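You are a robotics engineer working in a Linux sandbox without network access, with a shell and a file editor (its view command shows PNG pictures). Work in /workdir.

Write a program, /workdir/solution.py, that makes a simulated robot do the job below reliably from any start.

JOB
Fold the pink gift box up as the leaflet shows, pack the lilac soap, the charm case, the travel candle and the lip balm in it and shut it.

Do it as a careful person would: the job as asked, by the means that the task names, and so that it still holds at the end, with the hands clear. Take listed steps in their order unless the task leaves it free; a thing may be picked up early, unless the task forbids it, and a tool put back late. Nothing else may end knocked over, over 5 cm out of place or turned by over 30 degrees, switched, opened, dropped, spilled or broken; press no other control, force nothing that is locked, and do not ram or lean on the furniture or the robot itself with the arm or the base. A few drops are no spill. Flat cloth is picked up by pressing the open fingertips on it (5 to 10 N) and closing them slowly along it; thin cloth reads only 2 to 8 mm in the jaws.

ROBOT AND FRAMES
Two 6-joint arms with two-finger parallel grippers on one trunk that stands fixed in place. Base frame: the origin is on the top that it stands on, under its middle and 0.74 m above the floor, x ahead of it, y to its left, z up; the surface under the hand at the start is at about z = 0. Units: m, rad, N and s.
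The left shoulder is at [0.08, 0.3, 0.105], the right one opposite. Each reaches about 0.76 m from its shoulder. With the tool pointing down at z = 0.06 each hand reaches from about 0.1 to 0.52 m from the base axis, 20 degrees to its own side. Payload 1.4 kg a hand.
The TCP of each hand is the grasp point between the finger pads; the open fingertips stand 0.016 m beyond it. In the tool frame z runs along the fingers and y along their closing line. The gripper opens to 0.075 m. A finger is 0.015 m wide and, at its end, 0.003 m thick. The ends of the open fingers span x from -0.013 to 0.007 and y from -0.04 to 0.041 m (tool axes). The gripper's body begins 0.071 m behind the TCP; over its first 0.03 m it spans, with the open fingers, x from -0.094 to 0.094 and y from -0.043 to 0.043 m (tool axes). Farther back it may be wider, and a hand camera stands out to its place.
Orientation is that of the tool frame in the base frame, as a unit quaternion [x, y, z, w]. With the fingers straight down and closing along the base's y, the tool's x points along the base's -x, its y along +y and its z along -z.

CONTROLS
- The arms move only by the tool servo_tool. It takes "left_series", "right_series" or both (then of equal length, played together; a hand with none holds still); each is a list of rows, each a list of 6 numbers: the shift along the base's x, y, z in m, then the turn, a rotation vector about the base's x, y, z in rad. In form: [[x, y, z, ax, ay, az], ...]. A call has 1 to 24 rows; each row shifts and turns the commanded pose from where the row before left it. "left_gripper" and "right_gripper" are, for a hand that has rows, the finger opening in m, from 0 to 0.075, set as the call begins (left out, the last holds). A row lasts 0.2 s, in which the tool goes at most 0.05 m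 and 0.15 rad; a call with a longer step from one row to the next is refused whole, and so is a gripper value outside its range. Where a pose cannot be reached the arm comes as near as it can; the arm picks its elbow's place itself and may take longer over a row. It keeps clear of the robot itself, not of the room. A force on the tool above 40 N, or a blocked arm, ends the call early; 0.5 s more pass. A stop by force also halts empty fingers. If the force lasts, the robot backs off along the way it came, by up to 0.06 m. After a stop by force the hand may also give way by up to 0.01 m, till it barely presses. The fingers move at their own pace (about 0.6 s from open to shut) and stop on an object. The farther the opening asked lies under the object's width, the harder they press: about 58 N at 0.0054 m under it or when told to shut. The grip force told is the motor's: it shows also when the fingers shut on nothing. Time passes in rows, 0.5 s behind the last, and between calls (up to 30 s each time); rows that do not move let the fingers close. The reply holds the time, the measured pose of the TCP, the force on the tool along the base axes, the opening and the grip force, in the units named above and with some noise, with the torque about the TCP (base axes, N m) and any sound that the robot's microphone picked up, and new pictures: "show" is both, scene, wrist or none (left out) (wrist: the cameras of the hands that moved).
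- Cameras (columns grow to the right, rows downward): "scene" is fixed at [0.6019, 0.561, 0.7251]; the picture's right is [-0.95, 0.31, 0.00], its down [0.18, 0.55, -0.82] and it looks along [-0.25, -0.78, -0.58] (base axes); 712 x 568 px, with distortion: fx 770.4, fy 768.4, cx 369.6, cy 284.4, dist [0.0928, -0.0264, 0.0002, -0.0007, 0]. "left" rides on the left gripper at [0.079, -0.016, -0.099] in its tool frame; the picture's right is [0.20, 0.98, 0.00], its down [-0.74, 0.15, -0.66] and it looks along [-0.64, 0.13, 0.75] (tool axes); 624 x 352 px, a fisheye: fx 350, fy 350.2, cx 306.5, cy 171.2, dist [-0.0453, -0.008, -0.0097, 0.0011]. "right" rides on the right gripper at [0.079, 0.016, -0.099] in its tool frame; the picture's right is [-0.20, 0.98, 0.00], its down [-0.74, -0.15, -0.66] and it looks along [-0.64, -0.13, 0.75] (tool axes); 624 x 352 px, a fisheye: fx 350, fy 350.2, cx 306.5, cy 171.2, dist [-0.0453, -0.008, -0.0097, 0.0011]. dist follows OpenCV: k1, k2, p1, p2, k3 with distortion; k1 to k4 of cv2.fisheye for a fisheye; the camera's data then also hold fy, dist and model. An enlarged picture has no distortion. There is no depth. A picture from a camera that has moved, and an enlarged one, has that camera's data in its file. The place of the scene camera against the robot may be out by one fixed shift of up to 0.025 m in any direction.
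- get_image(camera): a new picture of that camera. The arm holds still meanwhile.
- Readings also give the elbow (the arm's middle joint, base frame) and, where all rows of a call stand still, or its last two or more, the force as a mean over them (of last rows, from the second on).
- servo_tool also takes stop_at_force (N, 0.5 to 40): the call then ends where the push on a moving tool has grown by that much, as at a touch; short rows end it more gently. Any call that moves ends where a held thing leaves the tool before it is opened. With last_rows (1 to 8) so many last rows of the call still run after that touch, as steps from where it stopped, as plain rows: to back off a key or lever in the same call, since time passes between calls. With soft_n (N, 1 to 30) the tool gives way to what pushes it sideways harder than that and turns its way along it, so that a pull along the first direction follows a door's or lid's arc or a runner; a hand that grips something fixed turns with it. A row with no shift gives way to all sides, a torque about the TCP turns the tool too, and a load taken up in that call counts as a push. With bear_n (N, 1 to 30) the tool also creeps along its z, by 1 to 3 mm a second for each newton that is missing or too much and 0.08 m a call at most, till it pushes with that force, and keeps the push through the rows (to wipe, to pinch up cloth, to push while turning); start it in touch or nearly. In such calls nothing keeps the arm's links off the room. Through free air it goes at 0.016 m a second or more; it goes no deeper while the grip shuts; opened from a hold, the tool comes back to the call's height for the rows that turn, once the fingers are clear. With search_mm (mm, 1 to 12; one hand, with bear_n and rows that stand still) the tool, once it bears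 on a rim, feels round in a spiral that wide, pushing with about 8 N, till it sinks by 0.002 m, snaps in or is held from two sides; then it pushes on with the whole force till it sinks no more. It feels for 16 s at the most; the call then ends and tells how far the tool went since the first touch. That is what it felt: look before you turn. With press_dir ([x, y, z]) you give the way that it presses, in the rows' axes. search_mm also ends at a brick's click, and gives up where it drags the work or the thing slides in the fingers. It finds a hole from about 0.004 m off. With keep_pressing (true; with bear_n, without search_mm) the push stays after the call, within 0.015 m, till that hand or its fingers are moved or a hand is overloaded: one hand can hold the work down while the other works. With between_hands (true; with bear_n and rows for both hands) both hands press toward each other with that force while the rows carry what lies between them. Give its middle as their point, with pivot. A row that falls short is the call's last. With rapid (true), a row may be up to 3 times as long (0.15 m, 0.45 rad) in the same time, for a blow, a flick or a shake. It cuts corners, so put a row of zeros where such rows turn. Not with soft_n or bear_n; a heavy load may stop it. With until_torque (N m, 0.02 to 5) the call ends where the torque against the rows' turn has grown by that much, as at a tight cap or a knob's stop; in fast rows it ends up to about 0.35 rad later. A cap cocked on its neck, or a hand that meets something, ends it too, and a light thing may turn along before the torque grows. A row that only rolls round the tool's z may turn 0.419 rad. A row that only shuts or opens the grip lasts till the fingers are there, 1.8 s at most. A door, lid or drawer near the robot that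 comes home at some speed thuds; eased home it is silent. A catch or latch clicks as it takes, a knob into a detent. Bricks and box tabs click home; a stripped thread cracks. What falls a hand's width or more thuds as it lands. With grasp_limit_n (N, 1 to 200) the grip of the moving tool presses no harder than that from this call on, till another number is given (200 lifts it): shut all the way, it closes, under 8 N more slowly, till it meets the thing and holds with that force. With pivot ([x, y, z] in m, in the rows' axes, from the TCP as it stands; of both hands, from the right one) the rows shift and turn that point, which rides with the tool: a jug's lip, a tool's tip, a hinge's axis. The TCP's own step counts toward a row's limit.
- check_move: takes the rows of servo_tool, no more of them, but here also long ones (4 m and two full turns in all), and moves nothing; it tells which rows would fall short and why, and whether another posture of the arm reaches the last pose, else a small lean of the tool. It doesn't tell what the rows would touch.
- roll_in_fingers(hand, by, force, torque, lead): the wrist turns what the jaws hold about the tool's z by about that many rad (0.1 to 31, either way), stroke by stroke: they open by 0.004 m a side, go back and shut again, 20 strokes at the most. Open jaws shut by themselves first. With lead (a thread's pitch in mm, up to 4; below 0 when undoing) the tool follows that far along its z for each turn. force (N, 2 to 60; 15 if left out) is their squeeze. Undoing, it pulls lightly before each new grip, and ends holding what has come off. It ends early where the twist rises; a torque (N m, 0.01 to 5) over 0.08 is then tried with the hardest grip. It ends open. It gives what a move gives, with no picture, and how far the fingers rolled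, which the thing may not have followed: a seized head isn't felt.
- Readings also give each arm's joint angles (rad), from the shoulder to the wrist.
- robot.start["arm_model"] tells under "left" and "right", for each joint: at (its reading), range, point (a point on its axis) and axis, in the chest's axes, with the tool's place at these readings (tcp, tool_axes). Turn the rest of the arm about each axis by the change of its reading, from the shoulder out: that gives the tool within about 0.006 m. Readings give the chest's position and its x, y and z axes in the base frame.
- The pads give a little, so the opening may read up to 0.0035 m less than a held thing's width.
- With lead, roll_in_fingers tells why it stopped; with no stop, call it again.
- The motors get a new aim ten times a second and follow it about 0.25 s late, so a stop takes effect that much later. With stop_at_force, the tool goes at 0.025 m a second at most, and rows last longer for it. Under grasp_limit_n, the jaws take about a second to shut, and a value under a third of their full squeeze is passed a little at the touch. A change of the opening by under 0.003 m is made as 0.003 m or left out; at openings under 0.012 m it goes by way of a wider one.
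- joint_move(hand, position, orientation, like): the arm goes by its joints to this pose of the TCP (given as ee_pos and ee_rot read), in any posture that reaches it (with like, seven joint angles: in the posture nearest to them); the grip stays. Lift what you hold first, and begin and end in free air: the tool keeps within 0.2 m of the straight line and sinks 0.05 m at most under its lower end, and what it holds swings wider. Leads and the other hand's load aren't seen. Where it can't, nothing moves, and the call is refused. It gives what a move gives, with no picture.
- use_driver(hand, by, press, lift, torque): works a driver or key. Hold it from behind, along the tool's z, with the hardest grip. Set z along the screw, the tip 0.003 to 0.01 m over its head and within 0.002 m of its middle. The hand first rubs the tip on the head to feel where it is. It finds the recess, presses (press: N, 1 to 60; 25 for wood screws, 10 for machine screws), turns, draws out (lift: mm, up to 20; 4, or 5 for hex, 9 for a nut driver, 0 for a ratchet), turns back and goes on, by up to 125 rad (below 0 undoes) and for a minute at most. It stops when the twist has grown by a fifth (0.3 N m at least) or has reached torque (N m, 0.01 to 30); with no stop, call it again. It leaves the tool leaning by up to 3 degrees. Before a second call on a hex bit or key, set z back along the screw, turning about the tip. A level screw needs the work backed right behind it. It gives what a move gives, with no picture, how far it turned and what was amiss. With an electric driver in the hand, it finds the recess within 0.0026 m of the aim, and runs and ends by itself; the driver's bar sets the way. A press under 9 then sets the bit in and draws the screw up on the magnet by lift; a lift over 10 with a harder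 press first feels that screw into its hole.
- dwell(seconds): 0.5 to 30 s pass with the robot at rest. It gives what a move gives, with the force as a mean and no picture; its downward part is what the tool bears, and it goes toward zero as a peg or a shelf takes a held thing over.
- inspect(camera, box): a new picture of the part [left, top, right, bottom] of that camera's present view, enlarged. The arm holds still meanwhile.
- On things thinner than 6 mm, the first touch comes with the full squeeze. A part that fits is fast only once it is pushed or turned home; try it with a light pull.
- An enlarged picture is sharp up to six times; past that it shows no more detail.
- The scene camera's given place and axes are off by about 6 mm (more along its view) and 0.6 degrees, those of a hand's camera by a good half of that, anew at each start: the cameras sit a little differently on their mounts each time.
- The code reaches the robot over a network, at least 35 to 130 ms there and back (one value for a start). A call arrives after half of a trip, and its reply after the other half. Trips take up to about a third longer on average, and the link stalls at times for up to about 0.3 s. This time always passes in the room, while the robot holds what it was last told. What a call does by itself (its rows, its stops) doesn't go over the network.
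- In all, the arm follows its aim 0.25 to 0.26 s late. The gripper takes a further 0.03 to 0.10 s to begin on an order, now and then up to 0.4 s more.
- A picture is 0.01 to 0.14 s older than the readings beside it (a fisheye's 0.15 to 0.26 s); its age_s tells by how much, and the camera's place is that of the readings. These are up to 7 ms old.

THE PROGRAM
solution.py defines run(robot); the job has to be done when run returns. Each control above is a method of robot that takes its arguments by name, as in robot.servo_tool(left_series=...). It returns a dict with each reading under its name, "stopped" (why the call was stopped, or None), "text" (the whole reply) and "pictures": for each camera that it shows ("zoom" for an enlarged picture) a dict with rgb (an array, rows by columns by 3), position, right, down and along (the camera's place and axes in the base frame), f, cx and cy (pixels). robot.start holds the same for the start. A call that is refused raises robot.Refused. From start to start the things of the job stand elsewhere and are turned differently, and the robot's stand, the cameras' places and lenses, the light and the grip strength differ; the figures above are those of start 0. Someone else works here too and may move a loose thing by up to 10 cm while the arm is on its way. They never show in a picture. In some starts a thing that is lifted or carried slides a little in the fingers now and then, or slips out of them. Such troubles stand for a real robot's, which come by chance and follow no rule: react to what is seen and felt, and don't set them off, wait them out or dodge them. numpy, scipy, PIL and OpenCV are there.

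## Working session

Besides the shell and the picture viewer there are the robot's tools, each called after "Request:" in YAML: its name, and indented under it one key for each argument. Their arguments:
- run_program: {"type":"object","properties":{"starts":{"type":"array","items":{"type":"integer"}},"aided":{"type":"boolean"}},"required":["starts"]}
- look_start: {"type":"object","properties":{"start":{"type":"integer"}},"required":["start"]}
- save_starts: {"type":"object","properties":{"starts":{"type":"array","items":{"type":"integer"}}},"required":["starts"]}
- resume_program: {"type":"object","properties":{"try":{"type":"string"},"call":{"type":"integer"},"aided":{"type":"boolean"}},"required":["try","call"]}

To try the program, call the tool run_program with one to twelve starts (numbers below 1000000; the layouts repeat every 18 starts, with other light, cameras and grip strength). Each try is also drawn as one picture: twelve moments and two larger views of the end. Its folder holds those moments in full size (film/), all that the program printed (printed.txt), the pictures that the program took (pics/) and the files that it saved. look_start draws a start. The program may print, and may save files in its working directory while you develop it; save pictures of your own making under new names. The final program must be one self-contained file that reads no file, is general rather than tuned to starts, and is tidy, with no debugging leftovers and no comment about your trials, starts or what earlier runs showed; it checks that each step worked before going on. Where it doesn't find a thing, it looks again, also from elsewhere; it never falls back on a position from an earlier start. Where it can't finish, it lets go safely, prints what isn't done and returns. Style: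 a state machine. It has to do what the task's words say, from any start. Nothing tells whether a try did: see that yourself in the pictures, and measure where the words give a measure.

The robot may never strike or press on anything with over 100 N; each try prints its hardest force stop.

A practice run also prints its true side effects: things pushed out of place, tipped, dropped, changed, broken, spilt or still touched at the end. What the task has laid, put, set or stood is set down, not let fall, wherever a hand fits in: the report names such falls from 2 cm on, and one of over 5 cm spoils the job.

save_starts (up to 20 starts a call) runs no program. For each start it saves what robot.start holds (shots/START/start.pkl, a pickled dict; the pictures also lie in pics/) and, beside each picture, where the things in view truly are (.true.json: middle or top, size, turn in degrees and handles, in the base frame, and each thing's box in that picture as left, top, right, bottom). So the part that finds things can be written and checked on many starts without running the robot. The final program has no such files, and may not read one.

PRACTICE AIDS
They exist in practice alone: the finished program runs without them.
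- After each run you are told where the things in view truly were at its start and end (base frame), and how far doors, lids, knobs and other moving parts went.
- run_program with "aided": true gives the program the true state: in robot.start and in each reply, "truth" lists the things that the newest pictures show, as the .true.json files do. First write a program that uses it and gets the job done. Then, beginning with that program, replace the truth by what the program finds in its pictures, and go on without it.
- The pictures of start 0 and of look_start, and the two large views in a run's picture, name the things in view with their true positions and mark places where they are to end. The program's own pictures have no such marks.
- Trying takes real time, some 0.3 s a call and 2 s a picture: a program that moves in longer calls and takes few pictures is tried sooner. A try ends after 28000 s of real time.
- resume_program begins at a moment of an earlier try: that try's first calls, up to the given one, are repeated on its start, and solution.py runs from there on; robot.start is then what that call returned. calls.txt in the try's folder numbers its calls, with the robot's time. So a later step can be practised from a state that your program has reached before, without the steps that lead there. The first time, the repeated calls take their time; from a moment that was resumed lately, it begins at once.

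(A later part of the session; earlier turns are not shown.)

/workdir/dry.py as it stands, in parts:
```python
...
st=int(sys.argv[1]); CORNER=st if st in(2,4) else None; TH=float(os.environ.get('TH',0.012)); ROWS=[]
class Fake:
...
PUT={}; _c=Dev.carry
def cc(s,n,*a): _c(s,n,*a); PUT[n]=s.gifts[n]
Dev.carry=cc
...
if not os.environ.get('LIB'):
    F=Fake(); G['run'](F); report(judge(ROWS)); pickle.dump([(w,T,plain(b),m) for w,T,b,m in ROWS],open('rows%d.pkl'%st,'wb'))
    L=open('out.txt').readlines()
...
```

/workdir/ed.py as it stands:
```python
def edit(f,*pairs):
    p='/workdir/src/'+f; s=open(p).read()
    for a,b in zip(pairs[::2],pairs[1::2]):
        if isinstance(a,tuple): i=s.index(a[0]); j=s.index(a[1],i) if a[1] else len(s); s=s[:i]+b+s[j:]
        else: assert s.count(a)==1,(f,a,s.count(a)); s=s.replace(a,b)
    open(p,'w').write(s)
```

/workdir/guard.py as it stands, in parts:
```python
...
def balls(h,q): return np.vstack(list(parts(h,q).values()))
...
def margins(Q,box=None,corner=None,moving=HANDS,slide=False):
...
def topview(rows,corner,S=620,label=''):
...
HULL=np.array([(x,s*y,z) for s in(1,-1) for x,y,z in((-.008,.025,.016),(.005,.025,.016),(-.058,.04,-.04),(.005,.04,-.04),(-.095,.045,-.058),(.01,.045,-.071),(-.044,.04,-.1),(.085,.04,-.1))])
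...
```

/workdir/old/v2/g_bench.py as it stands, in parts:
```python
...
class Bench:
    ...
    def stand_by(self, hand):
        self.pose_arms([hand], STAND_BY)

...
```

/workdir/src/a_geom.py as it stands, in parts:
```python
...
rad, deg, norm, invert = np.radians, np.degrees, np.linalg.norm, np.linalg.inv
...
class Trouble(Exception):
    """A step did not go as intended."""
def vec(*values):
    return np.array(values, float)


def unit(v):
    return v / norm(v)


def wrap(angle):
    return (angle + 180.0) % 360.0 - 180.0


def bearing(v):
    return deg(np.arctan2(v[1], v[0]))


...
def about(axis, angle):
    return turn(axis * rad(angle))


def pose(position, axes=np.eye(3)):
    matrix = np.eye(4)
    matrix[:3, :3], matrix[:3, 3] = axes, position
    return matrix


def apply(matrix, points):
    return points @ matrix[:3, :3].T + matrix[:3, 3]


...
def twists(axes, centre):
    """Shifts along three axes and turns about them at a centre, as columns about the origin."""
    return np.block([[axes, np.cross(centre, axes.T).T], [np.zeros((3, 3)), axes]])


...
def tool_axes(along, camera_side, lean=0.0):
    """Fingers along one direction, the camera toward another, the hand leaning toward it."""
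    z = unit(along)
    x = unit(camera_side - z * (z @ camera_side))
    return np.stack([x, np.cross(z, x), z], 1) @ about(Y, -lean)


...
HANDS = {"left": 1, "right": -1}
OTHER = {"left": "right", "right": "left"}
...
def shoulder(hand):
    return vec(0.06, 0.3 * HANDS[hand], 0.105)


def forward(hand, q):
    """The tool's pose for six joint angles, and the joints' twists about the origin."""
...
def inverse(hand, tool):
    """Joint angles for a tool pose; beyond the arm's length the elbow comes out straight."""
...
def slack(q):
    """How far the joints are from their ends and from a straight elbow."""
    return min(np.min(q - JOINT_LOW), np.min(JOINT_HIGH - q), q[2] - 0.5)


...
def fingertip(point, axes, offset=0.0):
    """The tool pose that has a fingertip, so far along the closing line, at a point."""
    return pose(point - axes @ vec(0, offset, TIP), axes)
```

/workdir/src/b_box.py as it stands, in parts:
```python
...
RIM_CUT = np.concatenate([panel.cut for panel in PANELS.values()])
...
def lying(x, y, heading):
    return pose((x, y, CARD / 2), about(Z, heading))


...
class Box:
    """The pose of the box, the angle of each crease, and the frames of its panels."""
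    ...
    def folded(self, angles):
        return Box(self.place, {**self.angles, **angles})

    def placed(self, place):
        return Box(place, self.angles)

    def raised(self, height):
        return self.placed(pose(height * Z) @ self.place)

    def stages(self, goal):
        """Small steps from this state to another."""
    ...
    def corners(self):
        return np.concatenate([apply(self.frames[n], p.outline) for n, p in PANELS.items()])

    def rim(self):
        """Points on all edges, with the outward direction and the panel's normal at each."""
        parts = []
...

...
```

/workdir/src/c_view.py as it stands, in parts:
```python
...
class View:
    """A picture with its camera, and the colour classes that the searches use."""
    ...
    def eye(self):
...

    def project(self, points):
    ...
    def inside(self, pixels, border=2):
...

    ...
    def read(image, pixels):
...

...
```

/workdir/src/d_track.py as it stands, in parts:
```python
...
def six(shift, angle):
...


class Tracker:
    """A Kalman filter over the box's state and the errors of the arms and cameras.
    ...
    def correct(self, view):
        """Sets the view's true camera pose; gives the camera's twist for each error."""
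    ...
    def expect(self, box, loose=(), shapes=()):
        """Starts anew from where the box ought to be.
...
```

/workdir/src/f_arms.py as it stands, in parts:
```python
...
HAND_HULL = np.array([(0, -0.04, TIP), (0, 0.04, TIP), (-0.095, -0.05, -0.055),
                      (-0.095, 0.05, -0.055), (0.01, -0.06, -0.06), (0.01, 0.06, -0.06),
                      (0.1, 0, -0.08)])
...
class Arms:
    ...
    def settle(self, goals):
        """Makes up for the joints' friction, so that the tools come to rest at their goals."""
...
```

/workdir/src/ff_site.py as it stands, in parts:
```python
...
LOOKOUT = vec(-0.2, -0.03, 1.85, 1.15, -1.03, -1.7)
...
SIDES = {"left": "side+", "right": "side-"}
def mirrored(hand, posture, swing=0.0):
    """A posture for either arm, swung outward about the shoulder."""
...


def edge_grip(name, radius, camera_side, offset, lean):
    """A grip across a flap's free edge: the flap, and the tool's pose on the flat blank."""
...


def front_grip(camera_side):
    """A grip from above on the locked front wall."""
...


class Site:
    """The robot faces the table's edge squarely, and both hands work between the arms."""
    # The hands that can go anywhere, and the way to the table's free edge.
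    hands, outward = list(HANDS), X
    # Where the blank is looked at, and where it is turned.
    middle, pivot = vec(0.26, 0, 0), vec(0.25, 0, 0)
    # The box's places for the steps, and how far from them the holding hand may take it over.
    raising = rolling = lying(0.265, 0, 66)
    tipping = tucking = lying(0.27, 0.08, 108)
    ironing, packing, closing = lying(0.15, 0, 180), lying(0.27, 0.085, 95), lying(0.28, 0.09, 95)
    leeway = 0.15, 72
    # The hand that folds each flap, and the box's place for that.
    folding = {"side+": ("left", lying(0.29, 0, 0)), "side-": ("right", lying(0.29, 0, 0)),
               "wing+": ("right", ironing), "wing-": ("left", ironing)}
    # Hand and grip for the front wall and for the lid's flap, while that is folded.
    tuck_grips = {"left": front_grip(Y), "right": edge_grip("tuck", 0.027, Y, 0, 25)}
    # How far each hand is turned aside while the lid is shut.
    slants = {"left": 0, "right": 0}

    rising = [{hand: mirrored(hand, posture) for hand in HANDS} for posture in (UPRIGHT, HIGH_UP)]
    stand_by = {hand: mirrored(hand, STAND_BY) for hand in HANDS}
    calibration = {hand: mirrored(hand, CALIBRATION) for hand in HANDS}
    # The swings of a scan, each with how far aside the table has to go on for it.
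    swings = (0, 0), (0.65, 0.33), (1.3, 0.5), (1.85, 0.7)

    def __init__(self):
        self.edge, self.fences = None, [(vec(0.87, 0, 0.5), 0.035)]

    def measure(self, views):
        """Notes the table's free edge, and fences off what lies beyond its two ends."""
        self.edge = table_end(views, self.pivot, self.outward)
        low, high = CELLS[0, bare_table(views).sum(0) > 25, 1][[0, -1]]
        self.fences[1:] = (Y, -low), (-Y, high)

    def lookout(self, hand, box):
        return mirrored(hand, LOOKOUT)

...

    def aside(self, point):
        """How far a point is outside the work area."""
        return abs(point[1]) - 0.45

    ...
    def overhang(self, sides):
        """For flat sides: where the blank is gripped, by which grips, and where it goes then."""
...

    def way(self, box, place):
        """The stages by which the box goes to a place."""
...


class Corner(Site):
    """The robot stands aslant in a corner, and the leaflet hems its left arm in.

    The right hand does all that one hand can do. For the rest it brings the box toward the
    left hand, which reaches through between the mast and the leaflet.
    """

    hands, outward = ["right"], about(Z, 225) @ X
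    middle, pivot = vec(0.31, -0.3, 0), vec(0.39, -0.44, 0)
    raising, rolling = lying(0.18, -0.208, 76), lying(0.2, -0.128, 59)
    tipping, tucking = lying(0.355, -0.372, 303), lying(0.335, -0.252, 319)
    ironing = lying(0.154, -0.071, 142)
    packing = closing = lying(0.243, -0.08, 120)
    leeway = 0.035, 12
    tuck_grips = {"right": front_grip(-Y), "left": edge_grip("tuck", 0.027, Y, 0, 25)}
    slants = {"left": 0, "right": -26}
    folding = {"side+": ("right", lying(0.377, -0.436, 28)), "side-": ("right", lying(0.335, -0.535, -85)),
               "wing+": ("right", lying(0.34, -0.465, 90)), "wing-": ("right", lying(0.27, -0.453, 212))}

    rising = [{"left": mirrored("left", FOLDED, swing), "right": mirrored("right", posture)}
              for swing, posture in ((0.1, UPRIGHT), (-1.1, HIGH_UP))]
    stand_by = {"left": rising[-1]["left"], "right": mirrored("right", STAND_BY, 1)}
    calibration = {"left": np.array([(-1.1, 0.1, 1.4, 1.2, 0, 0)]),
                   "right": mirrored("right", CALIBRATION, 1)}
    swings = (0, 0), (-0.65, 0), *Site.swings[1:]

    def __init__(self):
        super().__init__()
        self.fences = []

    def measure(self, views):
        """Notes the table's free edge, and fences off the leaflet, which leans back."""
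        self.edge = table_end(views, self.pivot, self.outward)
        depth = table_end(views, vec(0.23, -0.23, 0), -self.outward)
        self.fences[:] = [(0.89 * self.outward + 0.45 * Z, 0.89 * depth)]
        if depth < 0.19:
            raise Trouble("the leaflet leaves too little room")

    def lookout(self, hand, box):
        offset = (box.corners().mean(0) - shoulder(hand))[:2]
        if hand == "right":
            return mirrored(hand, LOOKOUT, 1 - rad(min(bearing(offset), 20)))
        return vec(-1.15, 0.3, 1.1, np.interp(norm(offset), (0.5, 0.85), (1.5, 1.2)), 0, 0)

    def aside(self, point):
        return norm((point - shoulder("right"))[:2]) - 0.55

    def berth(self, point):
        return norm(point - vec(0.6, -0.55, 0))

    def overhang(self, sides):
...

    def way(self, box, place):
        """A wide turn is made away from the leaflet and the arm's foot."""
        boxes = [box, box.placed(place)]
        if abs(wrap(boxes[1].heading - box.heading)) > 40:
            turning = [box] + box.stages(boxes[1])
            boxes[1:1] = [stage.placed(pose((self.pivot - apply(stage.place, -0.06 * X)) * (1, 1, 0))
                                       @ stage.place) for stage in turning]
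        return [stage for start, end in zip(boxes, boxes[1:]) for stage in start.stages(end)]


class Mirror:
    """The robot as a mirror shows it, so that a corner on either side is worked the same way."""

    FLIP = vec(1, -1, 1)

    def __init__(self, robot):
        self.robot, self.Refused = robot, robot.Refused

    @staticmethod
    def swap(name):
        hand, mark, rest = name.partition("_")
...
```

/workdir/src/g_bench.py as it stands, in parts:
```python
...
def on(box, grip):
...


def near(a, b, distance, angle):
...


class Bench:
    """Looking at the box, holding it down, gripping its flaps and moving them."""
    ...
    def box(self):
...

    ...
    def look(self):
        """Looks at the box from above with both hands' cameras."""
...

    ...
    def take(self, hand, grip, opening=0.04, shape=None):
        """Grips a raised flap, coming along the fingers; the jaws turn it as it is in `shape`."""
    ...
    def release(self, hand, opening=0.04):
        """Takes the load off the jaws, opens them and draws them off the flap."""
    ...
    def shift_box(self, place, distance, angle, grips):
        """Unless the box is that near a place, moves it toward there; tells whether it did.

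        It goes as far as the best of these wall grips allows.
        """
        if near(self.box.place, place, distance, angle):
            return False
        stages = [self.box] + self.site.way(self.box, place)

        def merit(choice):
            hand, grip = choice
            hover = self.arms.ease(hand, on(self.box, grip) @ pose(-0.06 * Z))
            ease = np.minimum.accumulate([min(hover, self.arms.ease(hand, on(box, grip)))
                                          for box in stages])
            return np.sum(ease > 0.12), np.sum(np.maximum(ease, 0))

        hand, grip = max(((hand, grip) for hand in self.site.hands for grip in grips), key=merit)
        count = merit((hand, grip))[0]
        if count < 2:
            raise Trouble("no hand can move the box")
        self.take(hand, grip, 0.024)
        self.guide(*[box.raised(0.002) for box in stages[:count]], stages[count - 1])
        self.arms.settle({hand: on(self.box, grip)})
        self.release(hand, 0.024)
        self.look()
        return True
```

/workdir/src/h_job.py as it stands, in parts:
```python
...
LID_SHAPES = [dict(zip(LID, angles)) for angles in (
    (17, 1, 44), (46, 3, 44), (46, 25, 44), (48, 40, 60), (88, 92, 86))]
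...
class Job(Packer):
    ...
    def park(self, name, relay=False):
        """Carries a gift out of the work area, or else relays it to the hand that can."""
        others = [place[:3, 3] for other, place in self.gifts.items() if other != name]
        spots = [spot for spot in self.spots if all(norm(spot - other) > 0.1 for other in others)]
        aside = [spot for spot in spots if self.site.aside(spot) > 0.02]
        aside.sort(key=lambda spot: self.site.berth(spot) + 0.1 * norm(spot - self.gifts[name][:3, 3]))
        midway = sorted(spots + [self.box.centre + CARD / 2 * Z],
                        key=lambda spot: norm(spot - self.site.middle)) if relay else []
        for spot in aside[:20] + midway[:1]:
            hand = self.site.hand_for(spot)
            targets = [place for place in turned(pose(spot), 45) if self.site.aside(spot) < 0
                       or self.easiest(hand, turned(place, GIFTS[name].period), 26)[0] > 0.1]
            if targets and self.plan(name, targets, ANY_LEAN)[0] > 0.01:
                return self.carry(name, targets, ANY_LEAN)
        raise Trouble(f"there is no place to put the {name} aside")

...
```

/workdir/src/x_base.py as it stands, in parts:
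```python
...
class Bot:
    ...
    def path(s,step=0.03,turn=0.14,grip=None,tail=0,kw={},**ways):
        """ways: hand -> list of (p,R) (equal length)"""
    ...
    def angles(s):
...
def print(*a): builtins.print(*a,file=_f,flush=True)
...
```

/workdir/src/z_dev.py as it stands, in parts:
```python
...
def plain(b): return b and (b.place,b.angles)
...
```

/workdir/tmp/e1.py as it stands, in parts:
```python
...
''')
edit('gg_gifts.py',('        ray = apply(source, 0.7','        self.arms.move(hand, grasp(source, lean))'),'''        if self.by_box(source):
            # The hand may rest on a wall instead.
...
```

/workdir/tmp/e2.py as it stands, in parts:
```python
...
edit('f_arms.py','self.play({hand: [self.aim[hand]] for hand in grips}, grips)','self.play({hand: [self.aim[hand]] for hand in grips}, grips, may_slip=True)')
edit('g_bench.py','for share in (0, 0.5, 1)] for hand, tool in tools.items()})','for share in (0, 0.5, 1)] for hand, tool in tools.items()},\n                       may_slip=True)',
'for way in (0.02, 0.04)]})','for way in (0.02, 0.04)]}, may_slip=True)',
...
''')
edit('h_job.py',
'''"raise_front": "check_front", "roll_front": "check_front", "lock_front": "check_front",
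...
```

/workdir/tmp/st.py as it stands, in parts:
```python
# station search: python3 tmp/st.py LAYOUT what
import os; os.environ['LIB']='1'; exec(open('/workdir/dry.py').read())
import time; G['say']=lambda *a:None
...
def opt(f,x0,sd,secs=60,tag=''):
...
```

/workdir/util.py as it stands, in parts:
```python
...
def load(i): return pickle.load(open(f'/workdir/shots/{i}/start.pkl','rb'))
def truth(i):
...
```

```bash
cd /workdir && python3 - <<'E'
from ed import edit
edit('ff_site.py','lying(0.38, -0.45, 28)','lying(0.377, -0.436, 28)','lying(0.37, -0.5, -85)','lying(0.335, -0.535, -85)','lying(0.36, -0.39, 90)','lying(0.34, -0.465, 90)','lying(0.34, -0.45, 225)','lying(0.27, -0.453, 212)',
'ironing, packing, closing = lying(0.17, -0.12, 150), lying(0.225, -0.085, 119), lying(0.225, -0.08, 119)','ironing = lying(0.154, -0.071, 142)\n    packing = closing = lying(0.243, -0.08, 120)','"right": -24','"right": -26')
E
./mkdev; cat > tmp/vis.txt <<'E'
C=Corner; ST=load(4); V={}
for h in HANDS:
    q0=inverse(h,pose(ST[h+'_ee_pos'],Rotation.from_quat(ST[h+'_ee_rot']).as_matrix())); V[h]=View(h,ST['pictures'][h],q0); V[h].mount=invert(forward(h,q0)[0])@V[h].given
FING=np.array([(x,s*y,z,r) for s in(1,-1) for x,y,z,r in((0,.04,.008,.01),(-.005,.042,-.01,.013),(-.012,.046,-.03,.02),(-.04,.046,-.05,.02),(-.075,.046,-.06,.02),(-.01,.046,-.055,.02))])
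def sees(h,q,box,Q={}):
    v=V[h]; T=forward(h,q)[0]; v.joints=q; v.given=v.camera=T@v.mount; P=box.rim()[0][RIM_CUT][::3]
    ok=v.inside(v.project(P),12)&((P-v.eye)@v.camera[:3,2]>0)
    B=np.vstack([apply(T,FING[:,:3]),balls(h,q)[PNAME>'motor'],MAST]+[balls(k,x) for k,x in Q.items()]); R=np.r_[FING[:,3],PRAD[PNAME>'motor'],[.02]*len(MAST),PRAD if Q else []]
    D=P-v.eye; t=np.clip((B-v.eye)@D.T/(D*D).sum(1),0,1); ok&=(norm(v.eye+t[...,None]*D-B[:,None],axis=2)>R[:,None]).all(0)
    return ok,P,v
c=Corner(); c.edge=.25
STN={'over-':Box(c.overhang(['side-'])[0]),'over+':Box(c.overhang(['side+'])[0]),**{n:Box(p,S2 if 'side' in n else S4) for n,(_,p) in C.folding.items()},'raise':Box(C.raising,S2),'roll':Box(C.rolling,S3),'tip':Box(C.tipping,S3),'tuck':Box(C.tucking,S4),'iron':Box(C.ironing,S5),'close':Box(C.closing,S6),'shut':Box(C.closing,{**S6,**LID_SHAPES[-1]}),'L4':Box(lying(.279,-.375,252)),'L2':Box(lying(.262,-.269,200))}
def safe(Q,mv=HANDS): return min((d,k) for L in(2,4) for k,d in margins(Q,None,L,mv).items())
E
cat tmp/vis.txt - > tmp/q3.txt <<'E'
for n,b in STN.items():
    q=c.lookout('right',b); ok,P,v=sees('right',q,b); o=b.corners().mean(0)-shoulder('right'); print(n,'%.0f %.2f'%(bearing(o),norm(o[:2])),'%.2f'%ok.mean(),v.eye.round(2),'%.3f %s'%safe({'right':q},['right']),'|',*['%.2f'%sees('right',mirrored('right',LOOKOUT,1-rad(bearing(o)+d)),b)[0].mean() for d in(-40,-20,0,20)])
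def f(*q):
    q=vec(*q); s=[];m=9
    for n in('raise','roll','tip','iron','close','shut'):
        b=STN[n]; r=c.lookout('right',b); ok,P,v=sees('left',q,b,{'right':r}); D=b.corners().mean(0)-v.eye; s.append(ok.mean()*min(1,.38/norm(D))*min(1,-D[2]/norm(D)/.75))
    m=safe({'left':q,'right':r},['left'])
    return np.mean(s)+.5*min(s)+30*min(0,m[0]-.045),(np.round(s,2).tolist(),m,v.eye.round(2))
for x0 in ((-1.1,0,1.6,1.2,0,1.5),(-1.1,0,1.6,1.2,0,-1.5),(-1.15,.3,1.1,1.4,0,0)): opt(f,x0,(.15,.15,.15,.15,.2,.3),15)
E
python3 tmp/st.py 4 < tmp/q3.txt
```

```text
over- -43 0.35 0.70 [ 0.19 -0.59  0.37] 0.072 r slack | 0.94 0.84 0.70 0.43
over+ -48 0.38 0.77 [ 0.16 -0.6   0.37] 0.072 r slack | 0.90 0.88 0.77 0.53
side+ -29 0.32 0.58 [ 0.25 -0.56  0.37] 0.072 r slack | 0.89 0.86 0.58 0.37
side- -36 0.33 0.76 [ 0.22 -0.58  0.37] 0.072 r slack | 1.00 0.83 0.76 0.38
wing+ -37 0.35 0.67 [ 0.21 -0.58  0.37] 0.072 r slack | 0.90 0.79 0.67 0.69
wing- -27 0.28 0.67 [ 0.26 -0.55  0.37] 0.072 r slack | 0.62 0.76 0.67 0.35
raise 25 0.12 0.32 [ 0.38 -0.32  0.37] 0.072 r slack | 0.50 0.43 0.29 0.32
roll 48 0.17 0.52 [ 0.38 -0.32  0.37] 0.072 r slack | 0.59 0.40 0.44 0.36
tip -6 0.27 0.68 [ 0.34 -0.46  0.37] 0.072 r slack | 0.81 0.80 0.68 0.34
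tuck 18 0.25 0.66 [ 0.38 -0.33  0.37] 0.072 r slack | 0.71 0.81 0.66 0.46
iron 57 0.24 0.83 [ 0.38 -0.32  0.37] 0.072 r slack | 0.80 0.69 0.58 0.37
close 41 0.27 0.77 [ 0.38 -0.32  0.37] 0.072 r slack | 0.86 0.78 0.59 0.39
shut 51 0.29 0.86 [ 0.38 -0.32  0.37] 0.072 r slack | 0.98 0.84 0.54 0.47
L4 -9 0.23 0.60 [ 0.33 -0.47  0.37] 0.072 r slack | 0.77 0.77 0.60 0.41
L2 11 0.24 0.63 [ 0.37 -0.37  0.37] 0.072 r slack | 0.66 0.76 0.63 0.26
 1465 [-1.198, 0.138, 1.509, 1.198, 0.254, 1.832] 1074 ([0.65, 0.74, 0.66, 0.69, 0.82, 0.95], (np.float64(0.045353387580114556), 'l slack'), array([0.31, 0.02, 0.31]))
 1550 [-1.183, 0.081, 1.565, 1.11, -0.261, -1.554] 1014 ([0.56, 0.61, 0.57, 0.79, 0.89, 1.0], (np.float64(0.08523639432825517), 'l slack'), array([ 0.06, -0.07,  0.31]))
 1565 [-0.923, 0.356, 1.101, 1.009, -0.806, -1.087] 1083 ([0.64, 0.76, 0.7, 0.64, 0.89, 0.95], (np.float64(0.10545051626554156), 'l slack'), array([ 0.16, -0.05,  0.38]))
```

```bash
cd /workdir && cat tmp/vis.txt - > tmp/q3.txt <<'E'
def score(h,q,b,Q):
    ok,P,v=sees(h,q,b,Q); D=b.corners().mean(0)-v.eye; return ok.mean()*min(1,.40/norm(D))*min(1,-D[2]/norm(D)/.75)
def rl(q,b): return mirrored('right',vec(*q[:6]),-rad(min(q[6]*100,bearing(b.corners().mean(0)-shoulder('right')))))
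def fr(*q):
    s=[score('right',rl(q,b),b,{'left':L}) for b in STN.values()]; m=min(safe({'left':L,'right':rl(q,STN[n])},['right']) for n in('iron','tuck'))
    return np.mean(s)+.5*min(s)+30*min(0,m[0]-.04),(np.round(s,2).tolist(),m,sees('right',rl(q,STN['tip']),STN['tip'])[2].eye.round(2))
def fl(*q):
    q=vec(*q); s=[score('left',q,STN[n],{'right':rl(R,STN[n])}) for n in('raise','roll','tip','iron','close','shut')]; m=safe({'left':q,'right':rl(R,STN['iron'])},['left'])
    return np.mean(s)+.5*min(s)+30*min(0,m[0]-.05),(np.round(s,2).tolist(),m,sees('left',q,STN['tip'])[2].eye.round(2),forward('left',q)[0][:3,3].round(2))
for _ in range(2):
    R=opt(fr,R,(.15,.12,.12,.12,.15,.2,.1),25,'R'); L=opt(fl,L,(.1,.1,.1,.1,.15,.2),12,'L')
E
( (echo 'R=(1.3,-.03,1.85,1.15,-1.03,-1.7,.6); L=vec(-0.923, 0.356, 1.101, 1.009, -0.806, -1.087)'; cat tmp/q3.txt) | python3 tmp/st.py 4 > tmp/o4.txt &  (echo 'R=(1,-.3,1.85,1.3,-.8,-1.7,.6); L=vec(-1.183, 0.081, 1.565, 1.11, -0.261, -1.554)'; cat tmp/q3.txt) | python3 tmp/st.py 4 > tmp/o2.txt; wait); cat tmp/o4.txt tmp/o2.txt | sed 's/np.float64//g;s/array//g' | cut -c1-260
```

```text
R 1016 [1.158, 0.013, 1.862, 1.143, -0.851, -1.668, 0.682] 1049 ([0.66, 0.6, 0.72, 0.73, 0.75, 0.67, 0.61, 0.62, 0.91, 0.76, 0.88, 0.91, 0.94, 0.83, 0.69], ((0.0748944354927244), 'arms body-cam'), ([ 0.27, -0.55,  0.33]))
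L 1055 [-0.899, 0.34, 1.113, 1.009, -0.826, -1.12] 1108 ([0.67, 0.8, 0.73, 0.68, 0.86, 0.91], ((0.07897772651918222), 'arms body-cam'), ([ 0.17, -0.04,  0.39]), ([ 0.21, -0.13,  0.31]))
R 986 [1.158, 0.013, 1.862, 1.143, -0.851, -1.668, 0.682] 1049 ([0.66, 0.6, 0.72, 0.73, 0.75, 0.67, 0.61, 0.62, 0.91, 0.76, 0.88, 0.91, 0.94, 0.83, 0.69], ((0.07829012532172115), 'r slack'), ([ 0.27, -0.55,  0.33]))
L 1031 [-0.915, 0.341, 1.092, 1.009, -0.8, -1.145] 1109 ([0.67, 0.81, 0.72, 0.67, 0.87, 0.92], ((0.07843885492953906), 'arms body-cam'), ([ 0.16, -0.05,  0.4 ]), ([ 0.21, -0.13,  0.31]))
R 1042 [0.813, -0.605, 2.006, 1.295, -0.791, -1.528, 0.472] 1085 ([0.69, 0.65, 0.65, 0.83, 0.87, 0.67, 0.63, 0.74, 0.86, 0.86, 0.85, 0.79, 0.85, 0.83, 0.78], ((0.04819715839930927), 'r slack'), ([ 0.24, -0.32,  0.4 ]))
L 1045 [-1.103, 0.022, 1.573, 1.137, -0.385, -1.472] 1038 ([0.58, 0.61, 0.59, 0.83, 0.86, 1.0], ((0.07985507507922471), 'l slack'), ([ 0.08, -0.04,  0.34]), ([ 0.13, -0.06,  0.23]))
R 982 [0.799, -0.623, 1.991, 1.304, -0.776, -1.563, 0.476] 1088 ([0.69, 0.64, 0.69, 0.81, 0.79, 0.65, 0.64, 0.74, 0.88, 0.86, 0.86, 0.79, 0.86, 0.82, 0.81], ((0.04649877263272848), 'r slack'), ([ 0.24, -0.32,  0.4 ]))
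L 1032 [-1.103, 0.022, 1.573, 1.137, -0.385, -1.472] 1038 ([0.58, 0.61, 0.59, 0.83, 0.86, 1.0], ((0.07985507507922471), 'l slack'), ([ 0.08, -0.04,  0.34]), ([ 0.13, -0.06,  0.23]))
```

```bash
cd /workdir && python3 - <<'E'
from ed import edit
edit('ff_site.py',('''        offset = (box.corners().mean(0) - shoulder(hand))[:2]''','''    def aside'''),
'''        offset = box.corners().mean(0) - shoulder(hand)
        if hand == "right":
            return vec(rad(min(bearing(offset), 47)) - 0.85, -0.52, 1.98, 1.28, 0.8, 1.58)
        return vec(-1, 0.2, 1.3, 1.06, -0.6, -1.3) if norm(offset) < 0.73 else self.stand_by[hand]

''')
E
./mkdev; cat tmp/vis.txt - > tmp/q3.txt <<'E'
def info(h,q,box,Q={}):
    ok,_,v=sees(h,q,box,Q); t=Tracker(); col=t.correct(v); P,O,N=box.rim()[:,RIM_CUT][:,::3][:,ok]; I=np.zeros((42,42))
    if ok.sum()<12: return I
    al=v.project(P+.001*np.cross(O,N))-v.project(P); out=al[:,::-1]*(1,-1)/norm(al,axis=1)[:,None]
    sl=np.stack([((v.project(P+1e-4*a)-v.project(P))*out).sum(1) for a in(X,Y,Z)],1)/1e-4; sl=np.hstack([sl,np.cross(P,sl)])
    R=np.hstack([-sl@col[:,:36],sl@twists(np.eye(3),box.centre),-sl@col[:,42:48]]); H=R.T@R; H[42:,42:]+=np.diag(1/six(.0012,.25)**2)
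    return H[:42,:42]-H[:42,42:]@invert(H[42:,42:])@H[42:,:42]
BP=np.diag(1/vec(0.03, 0.03, 0.0004, 0.004, 0.004, 0.3)**2); P0=invert(Tracker().spread[:36,:36])
def marg(I): I=I.copy(); I[36:,36:]+=BP; return I[:36,:36]-I[:36,36:]@invert(I[36:,36:])@I[36:,:36]
def works(site):
    W=[]; B=Box(site.raising,S2); T=Box(site.tipping,S3); K=Box(site.closing,S6); R=Box(site.rolling,S2)
    for b,L in ((B,[('left',on(B.folded({'front':30}),edge_grip("inner", 0.03, Y, 0.025, 20))),('right',on(B,edge_grip("side-", 0.033, -X, 0.04, 28)))]),(R,[('left',on(R,front_grip(Y))),('right',R.place@fingertip(vec(0.0545, -0.072, 0.045), tool_axes(vec(0.25, 0.25, -1), about(Z, 160) @ X)))]),
       (T,[(h,on(T.folded({'tuck':20}),g)) for h,g in site.tuck_grips.items()]),(K,[('left',K.place@fingertip(vec(.06,0,.05),tool_axes(vec(-1,0,-1),Y,12))),('right',K.place@fingertip(vec(-.2,0,.012),about(Z,site.slants['right'])@tool_axes(vec(1,0,-.45),Y,12)))]),
       *[(b,[(h,on(b,edge_grip(n, 0.028, X, -0.015, 20)))]) for n in('wing+','wing-') for h,p in [site.folding[n]] for b in [Box(p,{**S4,n:20})]]):
        I=sum(info(h,site.lookout(h,b),b) for h in HANDS); I[36:,36:]+=BP; JJ=[]
        for h,t in L:
            J=np.zeros((6,42)); k=18*(h=='right'); J[:,k:k+6]=forward(h,inverse(h,t))[1]; J[:,k+6:k+12]=twists(np.eye(3),shoulder(h)); J[:,36:]=-twists(np.eye(3),b.centre); JJ.append(J[:3]+np.cross(J[3:].T,t[:3,3]).T)
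        W.append((I,JJ,[h[0] for h,_ in L]))
    return W
def rate(W,cal): 
    o=[]
    for I,JJ,hs in W:
        I=I.copy(); I[:36,:36]+=P0+cal; S=invert(I); o+=[np.sqrt(np.trace(J@S@J.T))*1e3 for J in JJ]
    return np.array(o)
b=Box(lying(.3,0,0)); print('main',rate(works(Site()),marg(sum(info(h,q,b) for h in HANDS for q in [*Site.calibration[h],mirrored(h,LOOKOUT)]))).round(1))
W=works(c); print([w[2] for w in W],{n:(round(norm(b.corners().mean(0)-shoulder('left')),2),*[round(sees(h,c.lookout(h,b),b,{OTHER[h]:c.lookout(OTHER[h],b)})[0].mean(),2) for h in HANDS]) for n,b in STN.items()})
g=np.random.default_rng(1); BB=[STN['L4'],STN['L2']]; CAND={}
for h in HANDS:
    CAND[h]=[]; t0=time.time()
    while time.time()-t0<40:
        eye=vec(g.uniform(-.05,.55),g.uniform(-.25,.1) if h=='left' else g.uniform(-.65,0),g.uniform(.2,.45)); d=unit(vec(.3,-.29,0)+g.normal(size=3)*(.06,.06,0)-eye)
        if d[2]>-.62: continue
        r=unit(np.cross(d,g.normal(size=3))); T=pose(eye,np.stack([r,np.cross(d,r),d],1))@invert(V[h].mount); q=(inverse(h,T)*20).round()/20
        if slack(q)<.25 or apply(T,HAND_HULL)[:,2].min()<.1 or q[1]<-.45 or abs(q[4])>1.2: continue
        Q={OTHER[h]:C.stand_by[OTHER[h]]}
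        if safe({h:q,**Q},[h])[0]<.05 or min(sees(h,q,b,Q)[0].mean() for b in BB)<.6: continue
        CAND[h].append((q,[info(h,q,b,Q) for b in BB]))
    print(h,len(CAND[h]))
base=[sum(info(h,c.lookout(h,b),b) for h in HANDS) for b in BB]; sel=[(h,g.integers(len(CAND[h]))) for h in HANDS for _ in range(5)]
ev=lambda sel: np.mean([rate(W,marg(base[k]+sum(CAND[h][i][1][k] for h,i in sel))) for k in(0,1)],0); best=ev(sel); t0=time.time()
while time.time()-t0<40:
    s=list(sel); k=g.integers(10); s[k]=(s[k][0],g.integers(len(CAND[s[k][0]]))); r=ev(s)
    if r.sum()<best.sum(): sel,best=s,r
print(best.round(1))
for h,i in sorted(sel,key=lambda x:(x[0],CAND[x[0]][x[1]][0][5])): q=CAND[h][i][0]; print(h,q.tolist(),sees(h,q,BB[0])[2].eye.round(2))
E
OMP_NUM_THREADS=1 python3 tmp/st.py 4 < tmp/q3.txt | sed 's/np.float64//g;s/array//g'
```

```text
main [2.8 2.5 2.6 2.6 2.6 3.3 2.7 3.1 3.3 3.3]
[['l', 'r'], ['l', 'r'], ['r', 'l'], ['l', 'r'], ['r'], ['r']] {'over-': ((0.88), (0.39), (0.74)), 'over+': ((0.92), (0.31), (0.69)), 'side+': ((0.81), (0.47), (0.65)), 'side-': ((0.84), (0.44), (0.86)), 'wing+': ((0.86), (0.46), (0.86)), 'wing-': ((0.77), (0.46), (0.67)), 'raise': ((0.57), (0.64), (0.6)), 'roll': ((0.49), (0.65), (0.73)), 'tip': ((0.69), (0.68), (0.85)), 'tuck': ((0.58), (0.91), (0.85)), 'iron': ((0.43), (0.86), (0.84)), 'close': ((0.47), (0.72), (0.78)), 'shut': ((0.42), (0.6), (0.86)), 'L4': ((0.68), (0.7), (0.84)), 'L2': ((0.61), (0.88), (0.8))}
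left 2144
right 174
[2.9 2.8 2.6 2.7 2.9 3.2 2.9 3.1 3.9 3.6]
left [-1.05, 0.15, 2.2, -0.3, -0.65, -1.7] [ 0.11 -0.06  0.24]
left [-1.4, -0.45, 1.6, 1.05, -0.2, -1.55] [-0.04  0.07  0.44]
left [-1.65, 0.45, 1.5, 1.0, 1.0, 0.85] [ 0.14 -0.01  0.25]
left [-1.05, 0.5, 1.2, 1.1, -0.0, 1.6] [ 0.38 -0.01  0.23]
left [-1.5, 0.6, 1.35, 1.1, 0.95, 1.7] [ 0.22 -0.11  0.28]
right [-0.45, -0.25, 2.1, 0.95, -0.0, -1.65] [ 0.23 -0.52  0.22]
right [1.15, -0.05, 2.2, 1.25, -1.15, -1.35] [ 0.24 -0.16  0.3 ]
right [-1.35, -0.25, 2.4, 1.2, 1.0, 1.3] [ 0.22 -0.44  0.27]
right [-0.1, 0.45, 1.4, 1.25, 0.45, 1.65] [ 0.49 -0.2   0.25]
right [0.85, -0.25, 1.85, 1.25, -0.25, 1.75] [ 0.18 -0.02  0.26]
```

```bash
cd /workdir && python3 - <<'E'
from ed import edit
edit('ff_site.py',('''    calibration = {"left": np.array([(-1.1''','''    swings = (0, 0), (-0.65'''),
'''    calibration = {
        "left": np.array([(-1.3, -0.4, 1.6, 1.05, -0.3, -1.55), (-1.05, 0.15, 2.2, -0.3, -0.65, -1.7),
                          (-1.65, 0.45, 1.5, 1, 1, 0.85), (-1.5, 0.6, 1.35, 1.1, 0.95, 1.7),
                          (-1.05, 0.5, 1.2, 1.1, 0, 1.6)]),
        "right": np.array([(-0.45, -0.25, 2.1, 0.95, 0, -1.65), (1.15, -0.05, 2.2, 1.25, -1.15, -1.35),
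                           (0.85, -0.25, 1.85, 1.25, -0.25, 1.75), (-0.1, 0.45, 1.4, 1.25, 0.45, 1.65),
                           (-1.35, -0.25, 2.4, 1.2, 1, 1.3)])}
''','vec(0.39, -0.44, 0)','vec(0.33, -0.39, 0)','[:2]) - 0.55','[:2]) - 0.535','vec(0.6, -0.55, 0)','vec(0.6, -0.3, 0)',
'if abs(wrap(boxes[1].heading - box.heading)) > 40:','if abs(wrap(boxes[1].heading - box.heading)) > 30:',
'''    leeway = 0.15, 72
''','''    leeway = 0.15, 72
    # How far apart gifts are put aside, and how far a hand may have to lean to get them back.
    spacing, stretch = 0.1, 26
''','''    leeway = 0.035, 12
''','''    leeway = 0.035, 12
    spacing, stretch = 0.074, 40
''')
edit('gg_gifts.py') if 0 else None
edit('h_job.py','''        spots = [spot for spot in self.spots if all(norm(spot - other) > 0.1 for other in others)]''','''        spots = [spot for spot in self.spots
                 if all(norm(spot - other) > self.site.spacing for other in others)]''','GIFTS[name].period), 26)','GIFTS[name].period), self.site.stretch)')
E
./mkdev; (TH=0.02 python3 dry.py 4 0 v > tmp/o4.txt 2>&1; TH=0.02 python3 dry.py 2 0 v > tmp/o2.txt 2>&1); cat tmp/o4.txt; echo; tail -8 tmp/o2.txt
```

```text
survey/pose_arms l wall=2,
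clear_table/pick/lower r room=-2,
clear_table/pick/move r room=9,
clear_table/pick/grip r room=9,
clear_table/carry/ferry r room=19, r leaf body=15,
overhang/shift_box/release r room=-4,
overhang/look/pose_arms r room=3,
survey clear_table clear_table clear_table clear_table clear_table clear_table centre_blank calibrate overhang overhang lift_sides lift_sides overhang overhang recover overhang recover overhang recover overhang recover overhang recover END   . put lilac [146, -194] [ 0.3 -0.3] [-214. -250.]
   . put charm [588, -216] [ 0.62 -0.32] [-196. -259.]
   . put trave [148, 45] [ 0.62 -0.4 ] [ 41. 220.]
   . put lip b [320, 126] [ 0.6  -0.48] [196.  73.]
   . put lilac [421, -444] [ 0.58 -0.55] [-214. -250.]

!! TROUBLE no hand can move the box ['overhang', 'shift_box']
== END recover 147 t231 (279,-375,2) h-108 

overhang/look/pose_arms r room=10,
survey clear_table clear_table clear_table clear_table clear_table centre_blank calibrate overhang overhang overhang lift_sides lift_sides overhang overhang recover overhang recover overhang recover overhang recover overhang recover END   . put lilac [111, 125] [ 0.62 -0.3 ] [-181.  181.]
   . put charm [155, 166] [ 0.62 -0.37] [-121.  378.]
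   . put trave [442, -138] [ 0.62 -0.22] [  48. -188.]
   . put lip b [469, -408] [ 0.6  -0.45] [  28. -254.]

!! TROUBLE no hand can move the box ['overhang', 'shift_box']
== END recover 138 t228 (262,-269,2) h-160 
```

```bash
cd /workdir && python3 - <<'E'
from ed import edit
edit('ff_site.py',('''        """A wide turn is made away''','''

class Mirror'''),
'''        boxes = [box, *map(self.confined, box.stages(box.placed(place))[2:-3:3]), box.placed(place)]
        return [stage for start, end in zip(boxes, boxes[1:]) for stage in start.stages(end)]

    def confined(self, box):
        """The box, slid clear of the arm's foot, of the gifts put aside and of the leaflet."""
        corners = box.corners()
        away = unit((corners.mean(0) - shoulder("right")) * (1, 1, 0))
        reach = (corners - shoulder("right")) @ away
        shift = min(max(0.0, 0.06 - reach.min()), 0.5 - reach.max()) * away
        shift += max(0.0, 0.035 - self.depth - ((corners + shift) @ self.outward).min()) * self.outward
        return box.placed(pose(shift) @ box.place)
''','''        self.fences = []
''','''        self.depth, self.fences = None, []
''','        depth = table_end','        self.depth = table_end','0.89 * depth','0.89 * self.depth','if depth <','if self.depth <')
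E
cat > tmp/sw.txt <<'E'
R=pickle.load(open('rows%d.pkl'%st,'rb')); S=600; px=lambda p:(int((0.5-p[1])*S),int((0.8-p[0])*S))
im=topview([],st,S); 
for w,b in pickle.load(open('boxes%d.pkl'%st,'rb')):
    if w=='gift': cv2.circle(im,px(b),int(.03*S),(0,0,255),2); continue
    b=Box(*b); col=tuple(int(x) for x in np.random.default_rng(sum(map(ord,w))).integers(0,230,3))
    cv2.polylines(im,[cv2.convexHull(np.array([px(x) for x in b.corners()]))],True,col,1)
for w,T,b,mv in R:
    if w[0] in('pack','clear_table'): continue
    for h in mv:
        for p in apply(T[h],HULL):
            if p[2]<.045: cv2.circle(im,px(p),1,(255,0,0) if h=='left' else (0,0,0),-1)
cv2.imwrite('m%d.png'%st,im)
E
python3 - <<'E'
s=open('/workdir/dry.py').read()
s=s.replace("    F=Fake(); G['run'](F);","""    BX=[]; _g=Bench.guide
    def guide(s,*goals,**k): BX.extend((s.state,plain(b)) for a,c in zip((s.box,*goals),goals) for b in a.stages(c)); _g(s,*goals,**k)
    Bench.guide=guide
    F=Fake(); G['run'](F); pickle.dump(BX+[('gift',p) for p in SPOTS],open('boxes%d.pkl'%st,'wb'));""").replace("PUT[n]=s.gifts[n]","PUT[n]=s.gifts[n]; SPOTS.append(PUT[n][:3,3])").replace("PUT={};","PUT={}; SPOTS=[];")
open('/workdir/dry.py','w').write(s)
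E
cat > dc <<'E'
#!/bin/bash
cd /workdir; ./mkdev; export OMP_NUM_THREADS=1
for k in 4 2; do (TH=${TH:-0.018} python3 dry.py $k 0 v > tmp/o$k.txt 2>&1; python3 tmp/st.py $k < tmp/sw.txt) ; done
cat tmp/o4.txt; echo; grep -vxFf tmp/o4.txt tmp/o2.txt
python3 -c "
import cv2,numpy as np
cv2.imwrite('tmp/a.png',np.hstack([cv2.imread('tmp/m%d.png'%k)[:,150:] for k in (4,2)]))"
E
chmod +x dc; sed -i '1s|.*|#!/usr/bin/env bash|' dc; ./dc
```

```text
survey/pose_arms l wall=2,
clear_table/pick/lower r room=-2,
clear_table/pick/move r room=9,
clear_table/pick/grip r room=9,
clear_table/carry/ferry r leaf body=15,
survey clear_table clear_table clear_table clear_table clear_table clear_table centre_blank calibrate overhang overhang lift_sides lift_sides overhang overhang recover overhang recover overhang recover overhang recover overhang recover END   . put lilac [146, -194] [ 0.3 -0.3] [-214. -250.]
   . put charm [588, -216] [ 0.62 -0.32] [-196. -259.]
   . put trave [148, 45] [ 0.62 -0.4 ] [ 41. 220.]
   . put lip b [320, 126] [ 0.6  -0.48] [196.  73.]
   . put lilac [421, -444] [ 0.58 -0.55] [-214. -250.]

!! TROUBLE no hand can move the box ['overhang', 'shift_box']
== END recover 147 t231 (279,-375,2) h-108 

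survey/pose_arms l leaf body=-79,
overhang/rub/lower box foot=0,
lift_sides/release box park=17,
overhang/take/clamp box park=17,
overhang/shift_box/guide box park=17,
survey clear_table clear_table clear_table clear_table clear_table centre_blank calibrate overhang overhang overhang lift_sides lift_sides overhang overhang recover overhang recover overhang recover overhang recover overhang recover END   . put lilac [111, 125] [ 0.62 -0.3 ] [-181.  181.]
   . put charm [155, 166] [ 0.62 -0.37] [-121.  378.]
   . put trave [442, -138] [ 0.62 -0.22] [  48. -188.]
   . put lip b [469, -408] [ 0.6  -0.45] [  28. -254.]
== END recover 138 t228 (262,-269,2) h-160 
```

View /workdir/tmp/a.png

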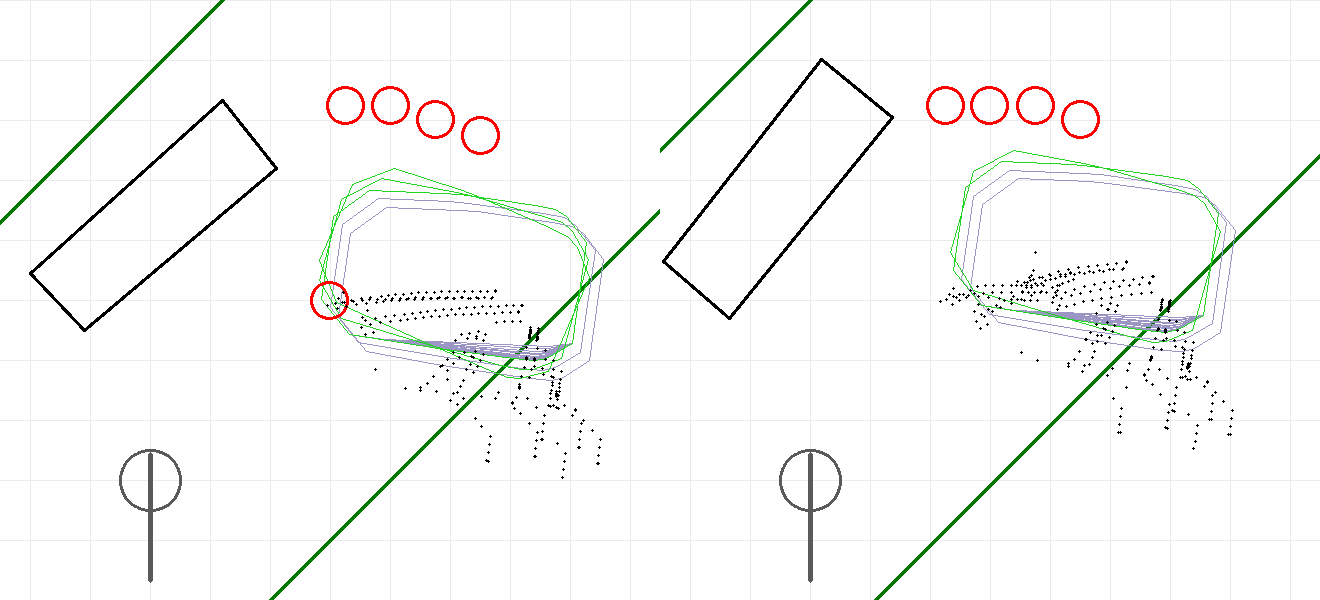

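```bash
cd /workdir && python3 - <<'E'
from ed import edit
edit('g_bench.py',('        It goes as far as the best',''),'''        It goes as far as the best of these wall grips allows. A low side is held more upright.
        """
        if near(self.box.place, place, distance, angle):
            return False
        low = {name: self.box.angles[name] for name in SIDES.values() if self.box.angles[name] < 55}
        held = self.box.folded({name: 70 for name, _ in grips if name in low})
        stages = [held] + self.site.way(held, place)

        def merit(choice):
            hand, grip = choice
            hover = self.arms.ease(hand, on(held, grip) @ pose(-0.06 * Z))
            ease = np.minimum.accumulate([min(hover, self.arms.ease(hand, on(box, grip)))
                                          for box in stages])
            return np.sum(ease > 0.12), np.sum(np.maximum(ease, 0))

        hand, grip = max(((hand, grip) for hand in self.site.hands for grip in grips), key=merit)
        count = merit((hand, grip))[0]
        if count < 2:
            raise Trouble("no hand can move the box")
        self.take(hand, grip, 0.04 if low else 0.024, held)
        self.guide(*[box.raised(0.002) for box in stages[:count]], stages[count - 1])
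        self.arms.settle({hand: on(self.box, grip)})
        self.release(hand, 0.04 if low else 0.024)
        self.tracker.expect(self.box.folded(low))
        self.look()
        return True


''')
E
./dc; python3 -c "
import sys; sys.path.insert(0,'/workdir')
from util import load
for k in (2,4):
    s=load(k); print(k,[ (s[h+'_ee_pos'],s[h+'_joint angles']) for h in ('left','right')])"
```

```text
survey/pose_arms l wall=2,
clear_table/pick/lower r room=-2,
clear_table/pick/move r room=9,
clear_table/pick/grip r room=9,
clear_table/carry/ferry r leaf body=15,
overhang/take/travel r room=16,
overhang/shift_box/guide r room=17,
overhang/release/grip r room=17,
overhang/shift_box/release r room=14,
overhang/look/pose_arms r room=17,
survey clear_table clear_table clear_table clear_table clear_table clear_table centre_blank calibrate overhang overhang lift_sides lift_sides overhang overhang overhang recover overhang recover overhang recover overhang recover overhang recover END   . put lilac [146, -194] [ 0.3 -0.3] [-214. -250.]
   . put charm [588, -216] [ 0.62 -0.32] [-196. -259.]
   . put trave [148, 45] [ 0.62 -0.4 ] [ 41. 220.]
   . put lip b [320, 126] [ 0.6  -0.48] [196.  73.]
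   . put lilac [421, -444] [ 0.58 -0.55] [-214. -250.]

!! TROUBLE no hand can move the box ['overhang', 'shift_box']
== END recover 157 t252 (279,-375,2) h-108 

survey/pose_arms l leaf body=-79,
overhang/rub/lower box foot=0,
lift_sides/release box park=17,
overhang/take/clamp box park=12,
overhang/shift_box/guide box park=12,
overhang/shift_box/release box park=12,
overhang/look/pose_arms r room=15,
survey clear_table clear_table clear_table clear_table clear_table centre_blank calibrate overhang overhang overhang lift_sides lift_sides overhang overhang overhang recover overhang recover overhang recover overhang recover overhang recover END   . put lilac [111, 125] [ 0.62 -0.3 ] [-181.  181.]
   . put charm [155, 166] [ 0.62 -0.37] [-121.  378.]
   . put trave [442, -138] [ 0.62 -0.22] [  48. -188.]
   . put lip b [469, -408] [ 0.6  -0.45] [  28. -254.]
== END recover 148 t249 (262,-269,2) h-160 
2 [([0.1618, 0.5413, 0.1267], [-1.026, 0.028, 0.0, 1.791, 1.314, 1.573, -1.023]), ([0.3874, -0.2224, 0.1249], [0.208, 0.438, 0.0, 1.293, 1.429, 1.576, 0.216])]
4 [([0.3019, 0.2424, 0.1826], [0.173, -0.377, 0.0, 1.941, 1.059, 1.525, 0.182]), ([0.3968, -0.2953, 0.1192], [0.009, 0.461, 0.0, 1.285, 1.429, 1.562, 0.009])]
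```

View /workdir/tmp/a.png

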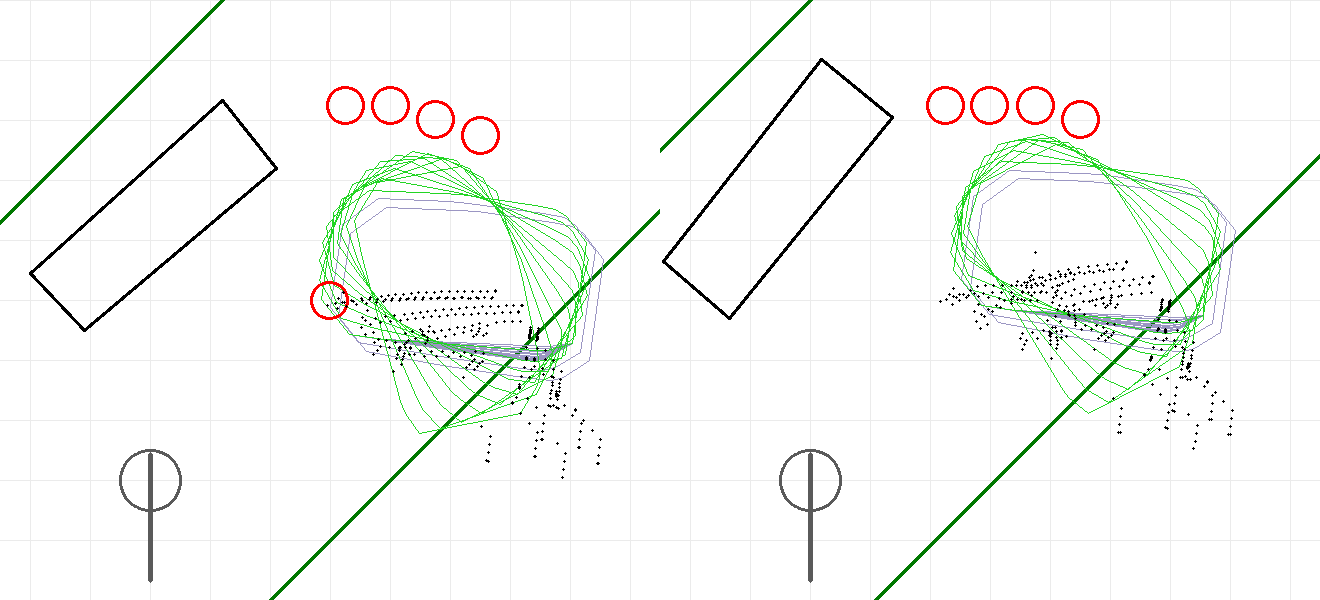

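```bash
cd /workdir && cat > tmp/q3.txt <<'E'
I=[]
for k,far in ((2,'right'),(4,'left')):
    S=load(k); row=[]
    for cam in ('scene',far,OTHER[far]):
        v=View(cam,S['pictures'][cam]); im=cv2.cvtColor(np.asarray(S['pictures'][cam]['rgb'],np.uint8),cv2.COLOR_RGB2BGR)
        L=LEAF[k]*(1,-1 if k==2 else 1,1); P=np.vstack([np.linspace(L[a],L[b],14) for a,b in((0,1),(1,3),(3,2),(2,0))])
        for p in v.project(P[(P-v.eye)@v.camera[:3,2]>0]): cv2.circle(im,tuple(p.astype(int)),2,(0,0,255),-1)
        if cam=='scene': im=cv2.resize(im[:282,:500] if k==2 else im[40:322,200:700],(624,352))
        row.append(cv2.resize(im,None,fx=.8,fy=.8))
    I.append(np.hstack(row))
cv2.imwrite('a.png',np.vstack(I)); print(truth(2)['leaflet'])
E
python3 tmp/st.py 4 < tmp/q3.txt
```

```text
{'name': 'leaflet', 'centre': [0.5, -0.023, 0.133], 'size': [0.42, 0.193, 0.265], 'yaw': -141.0, 'tilt': 0, 'foot_top_z': [0.0, 0.265], 'box': [92, 9, 338, 284]}
```

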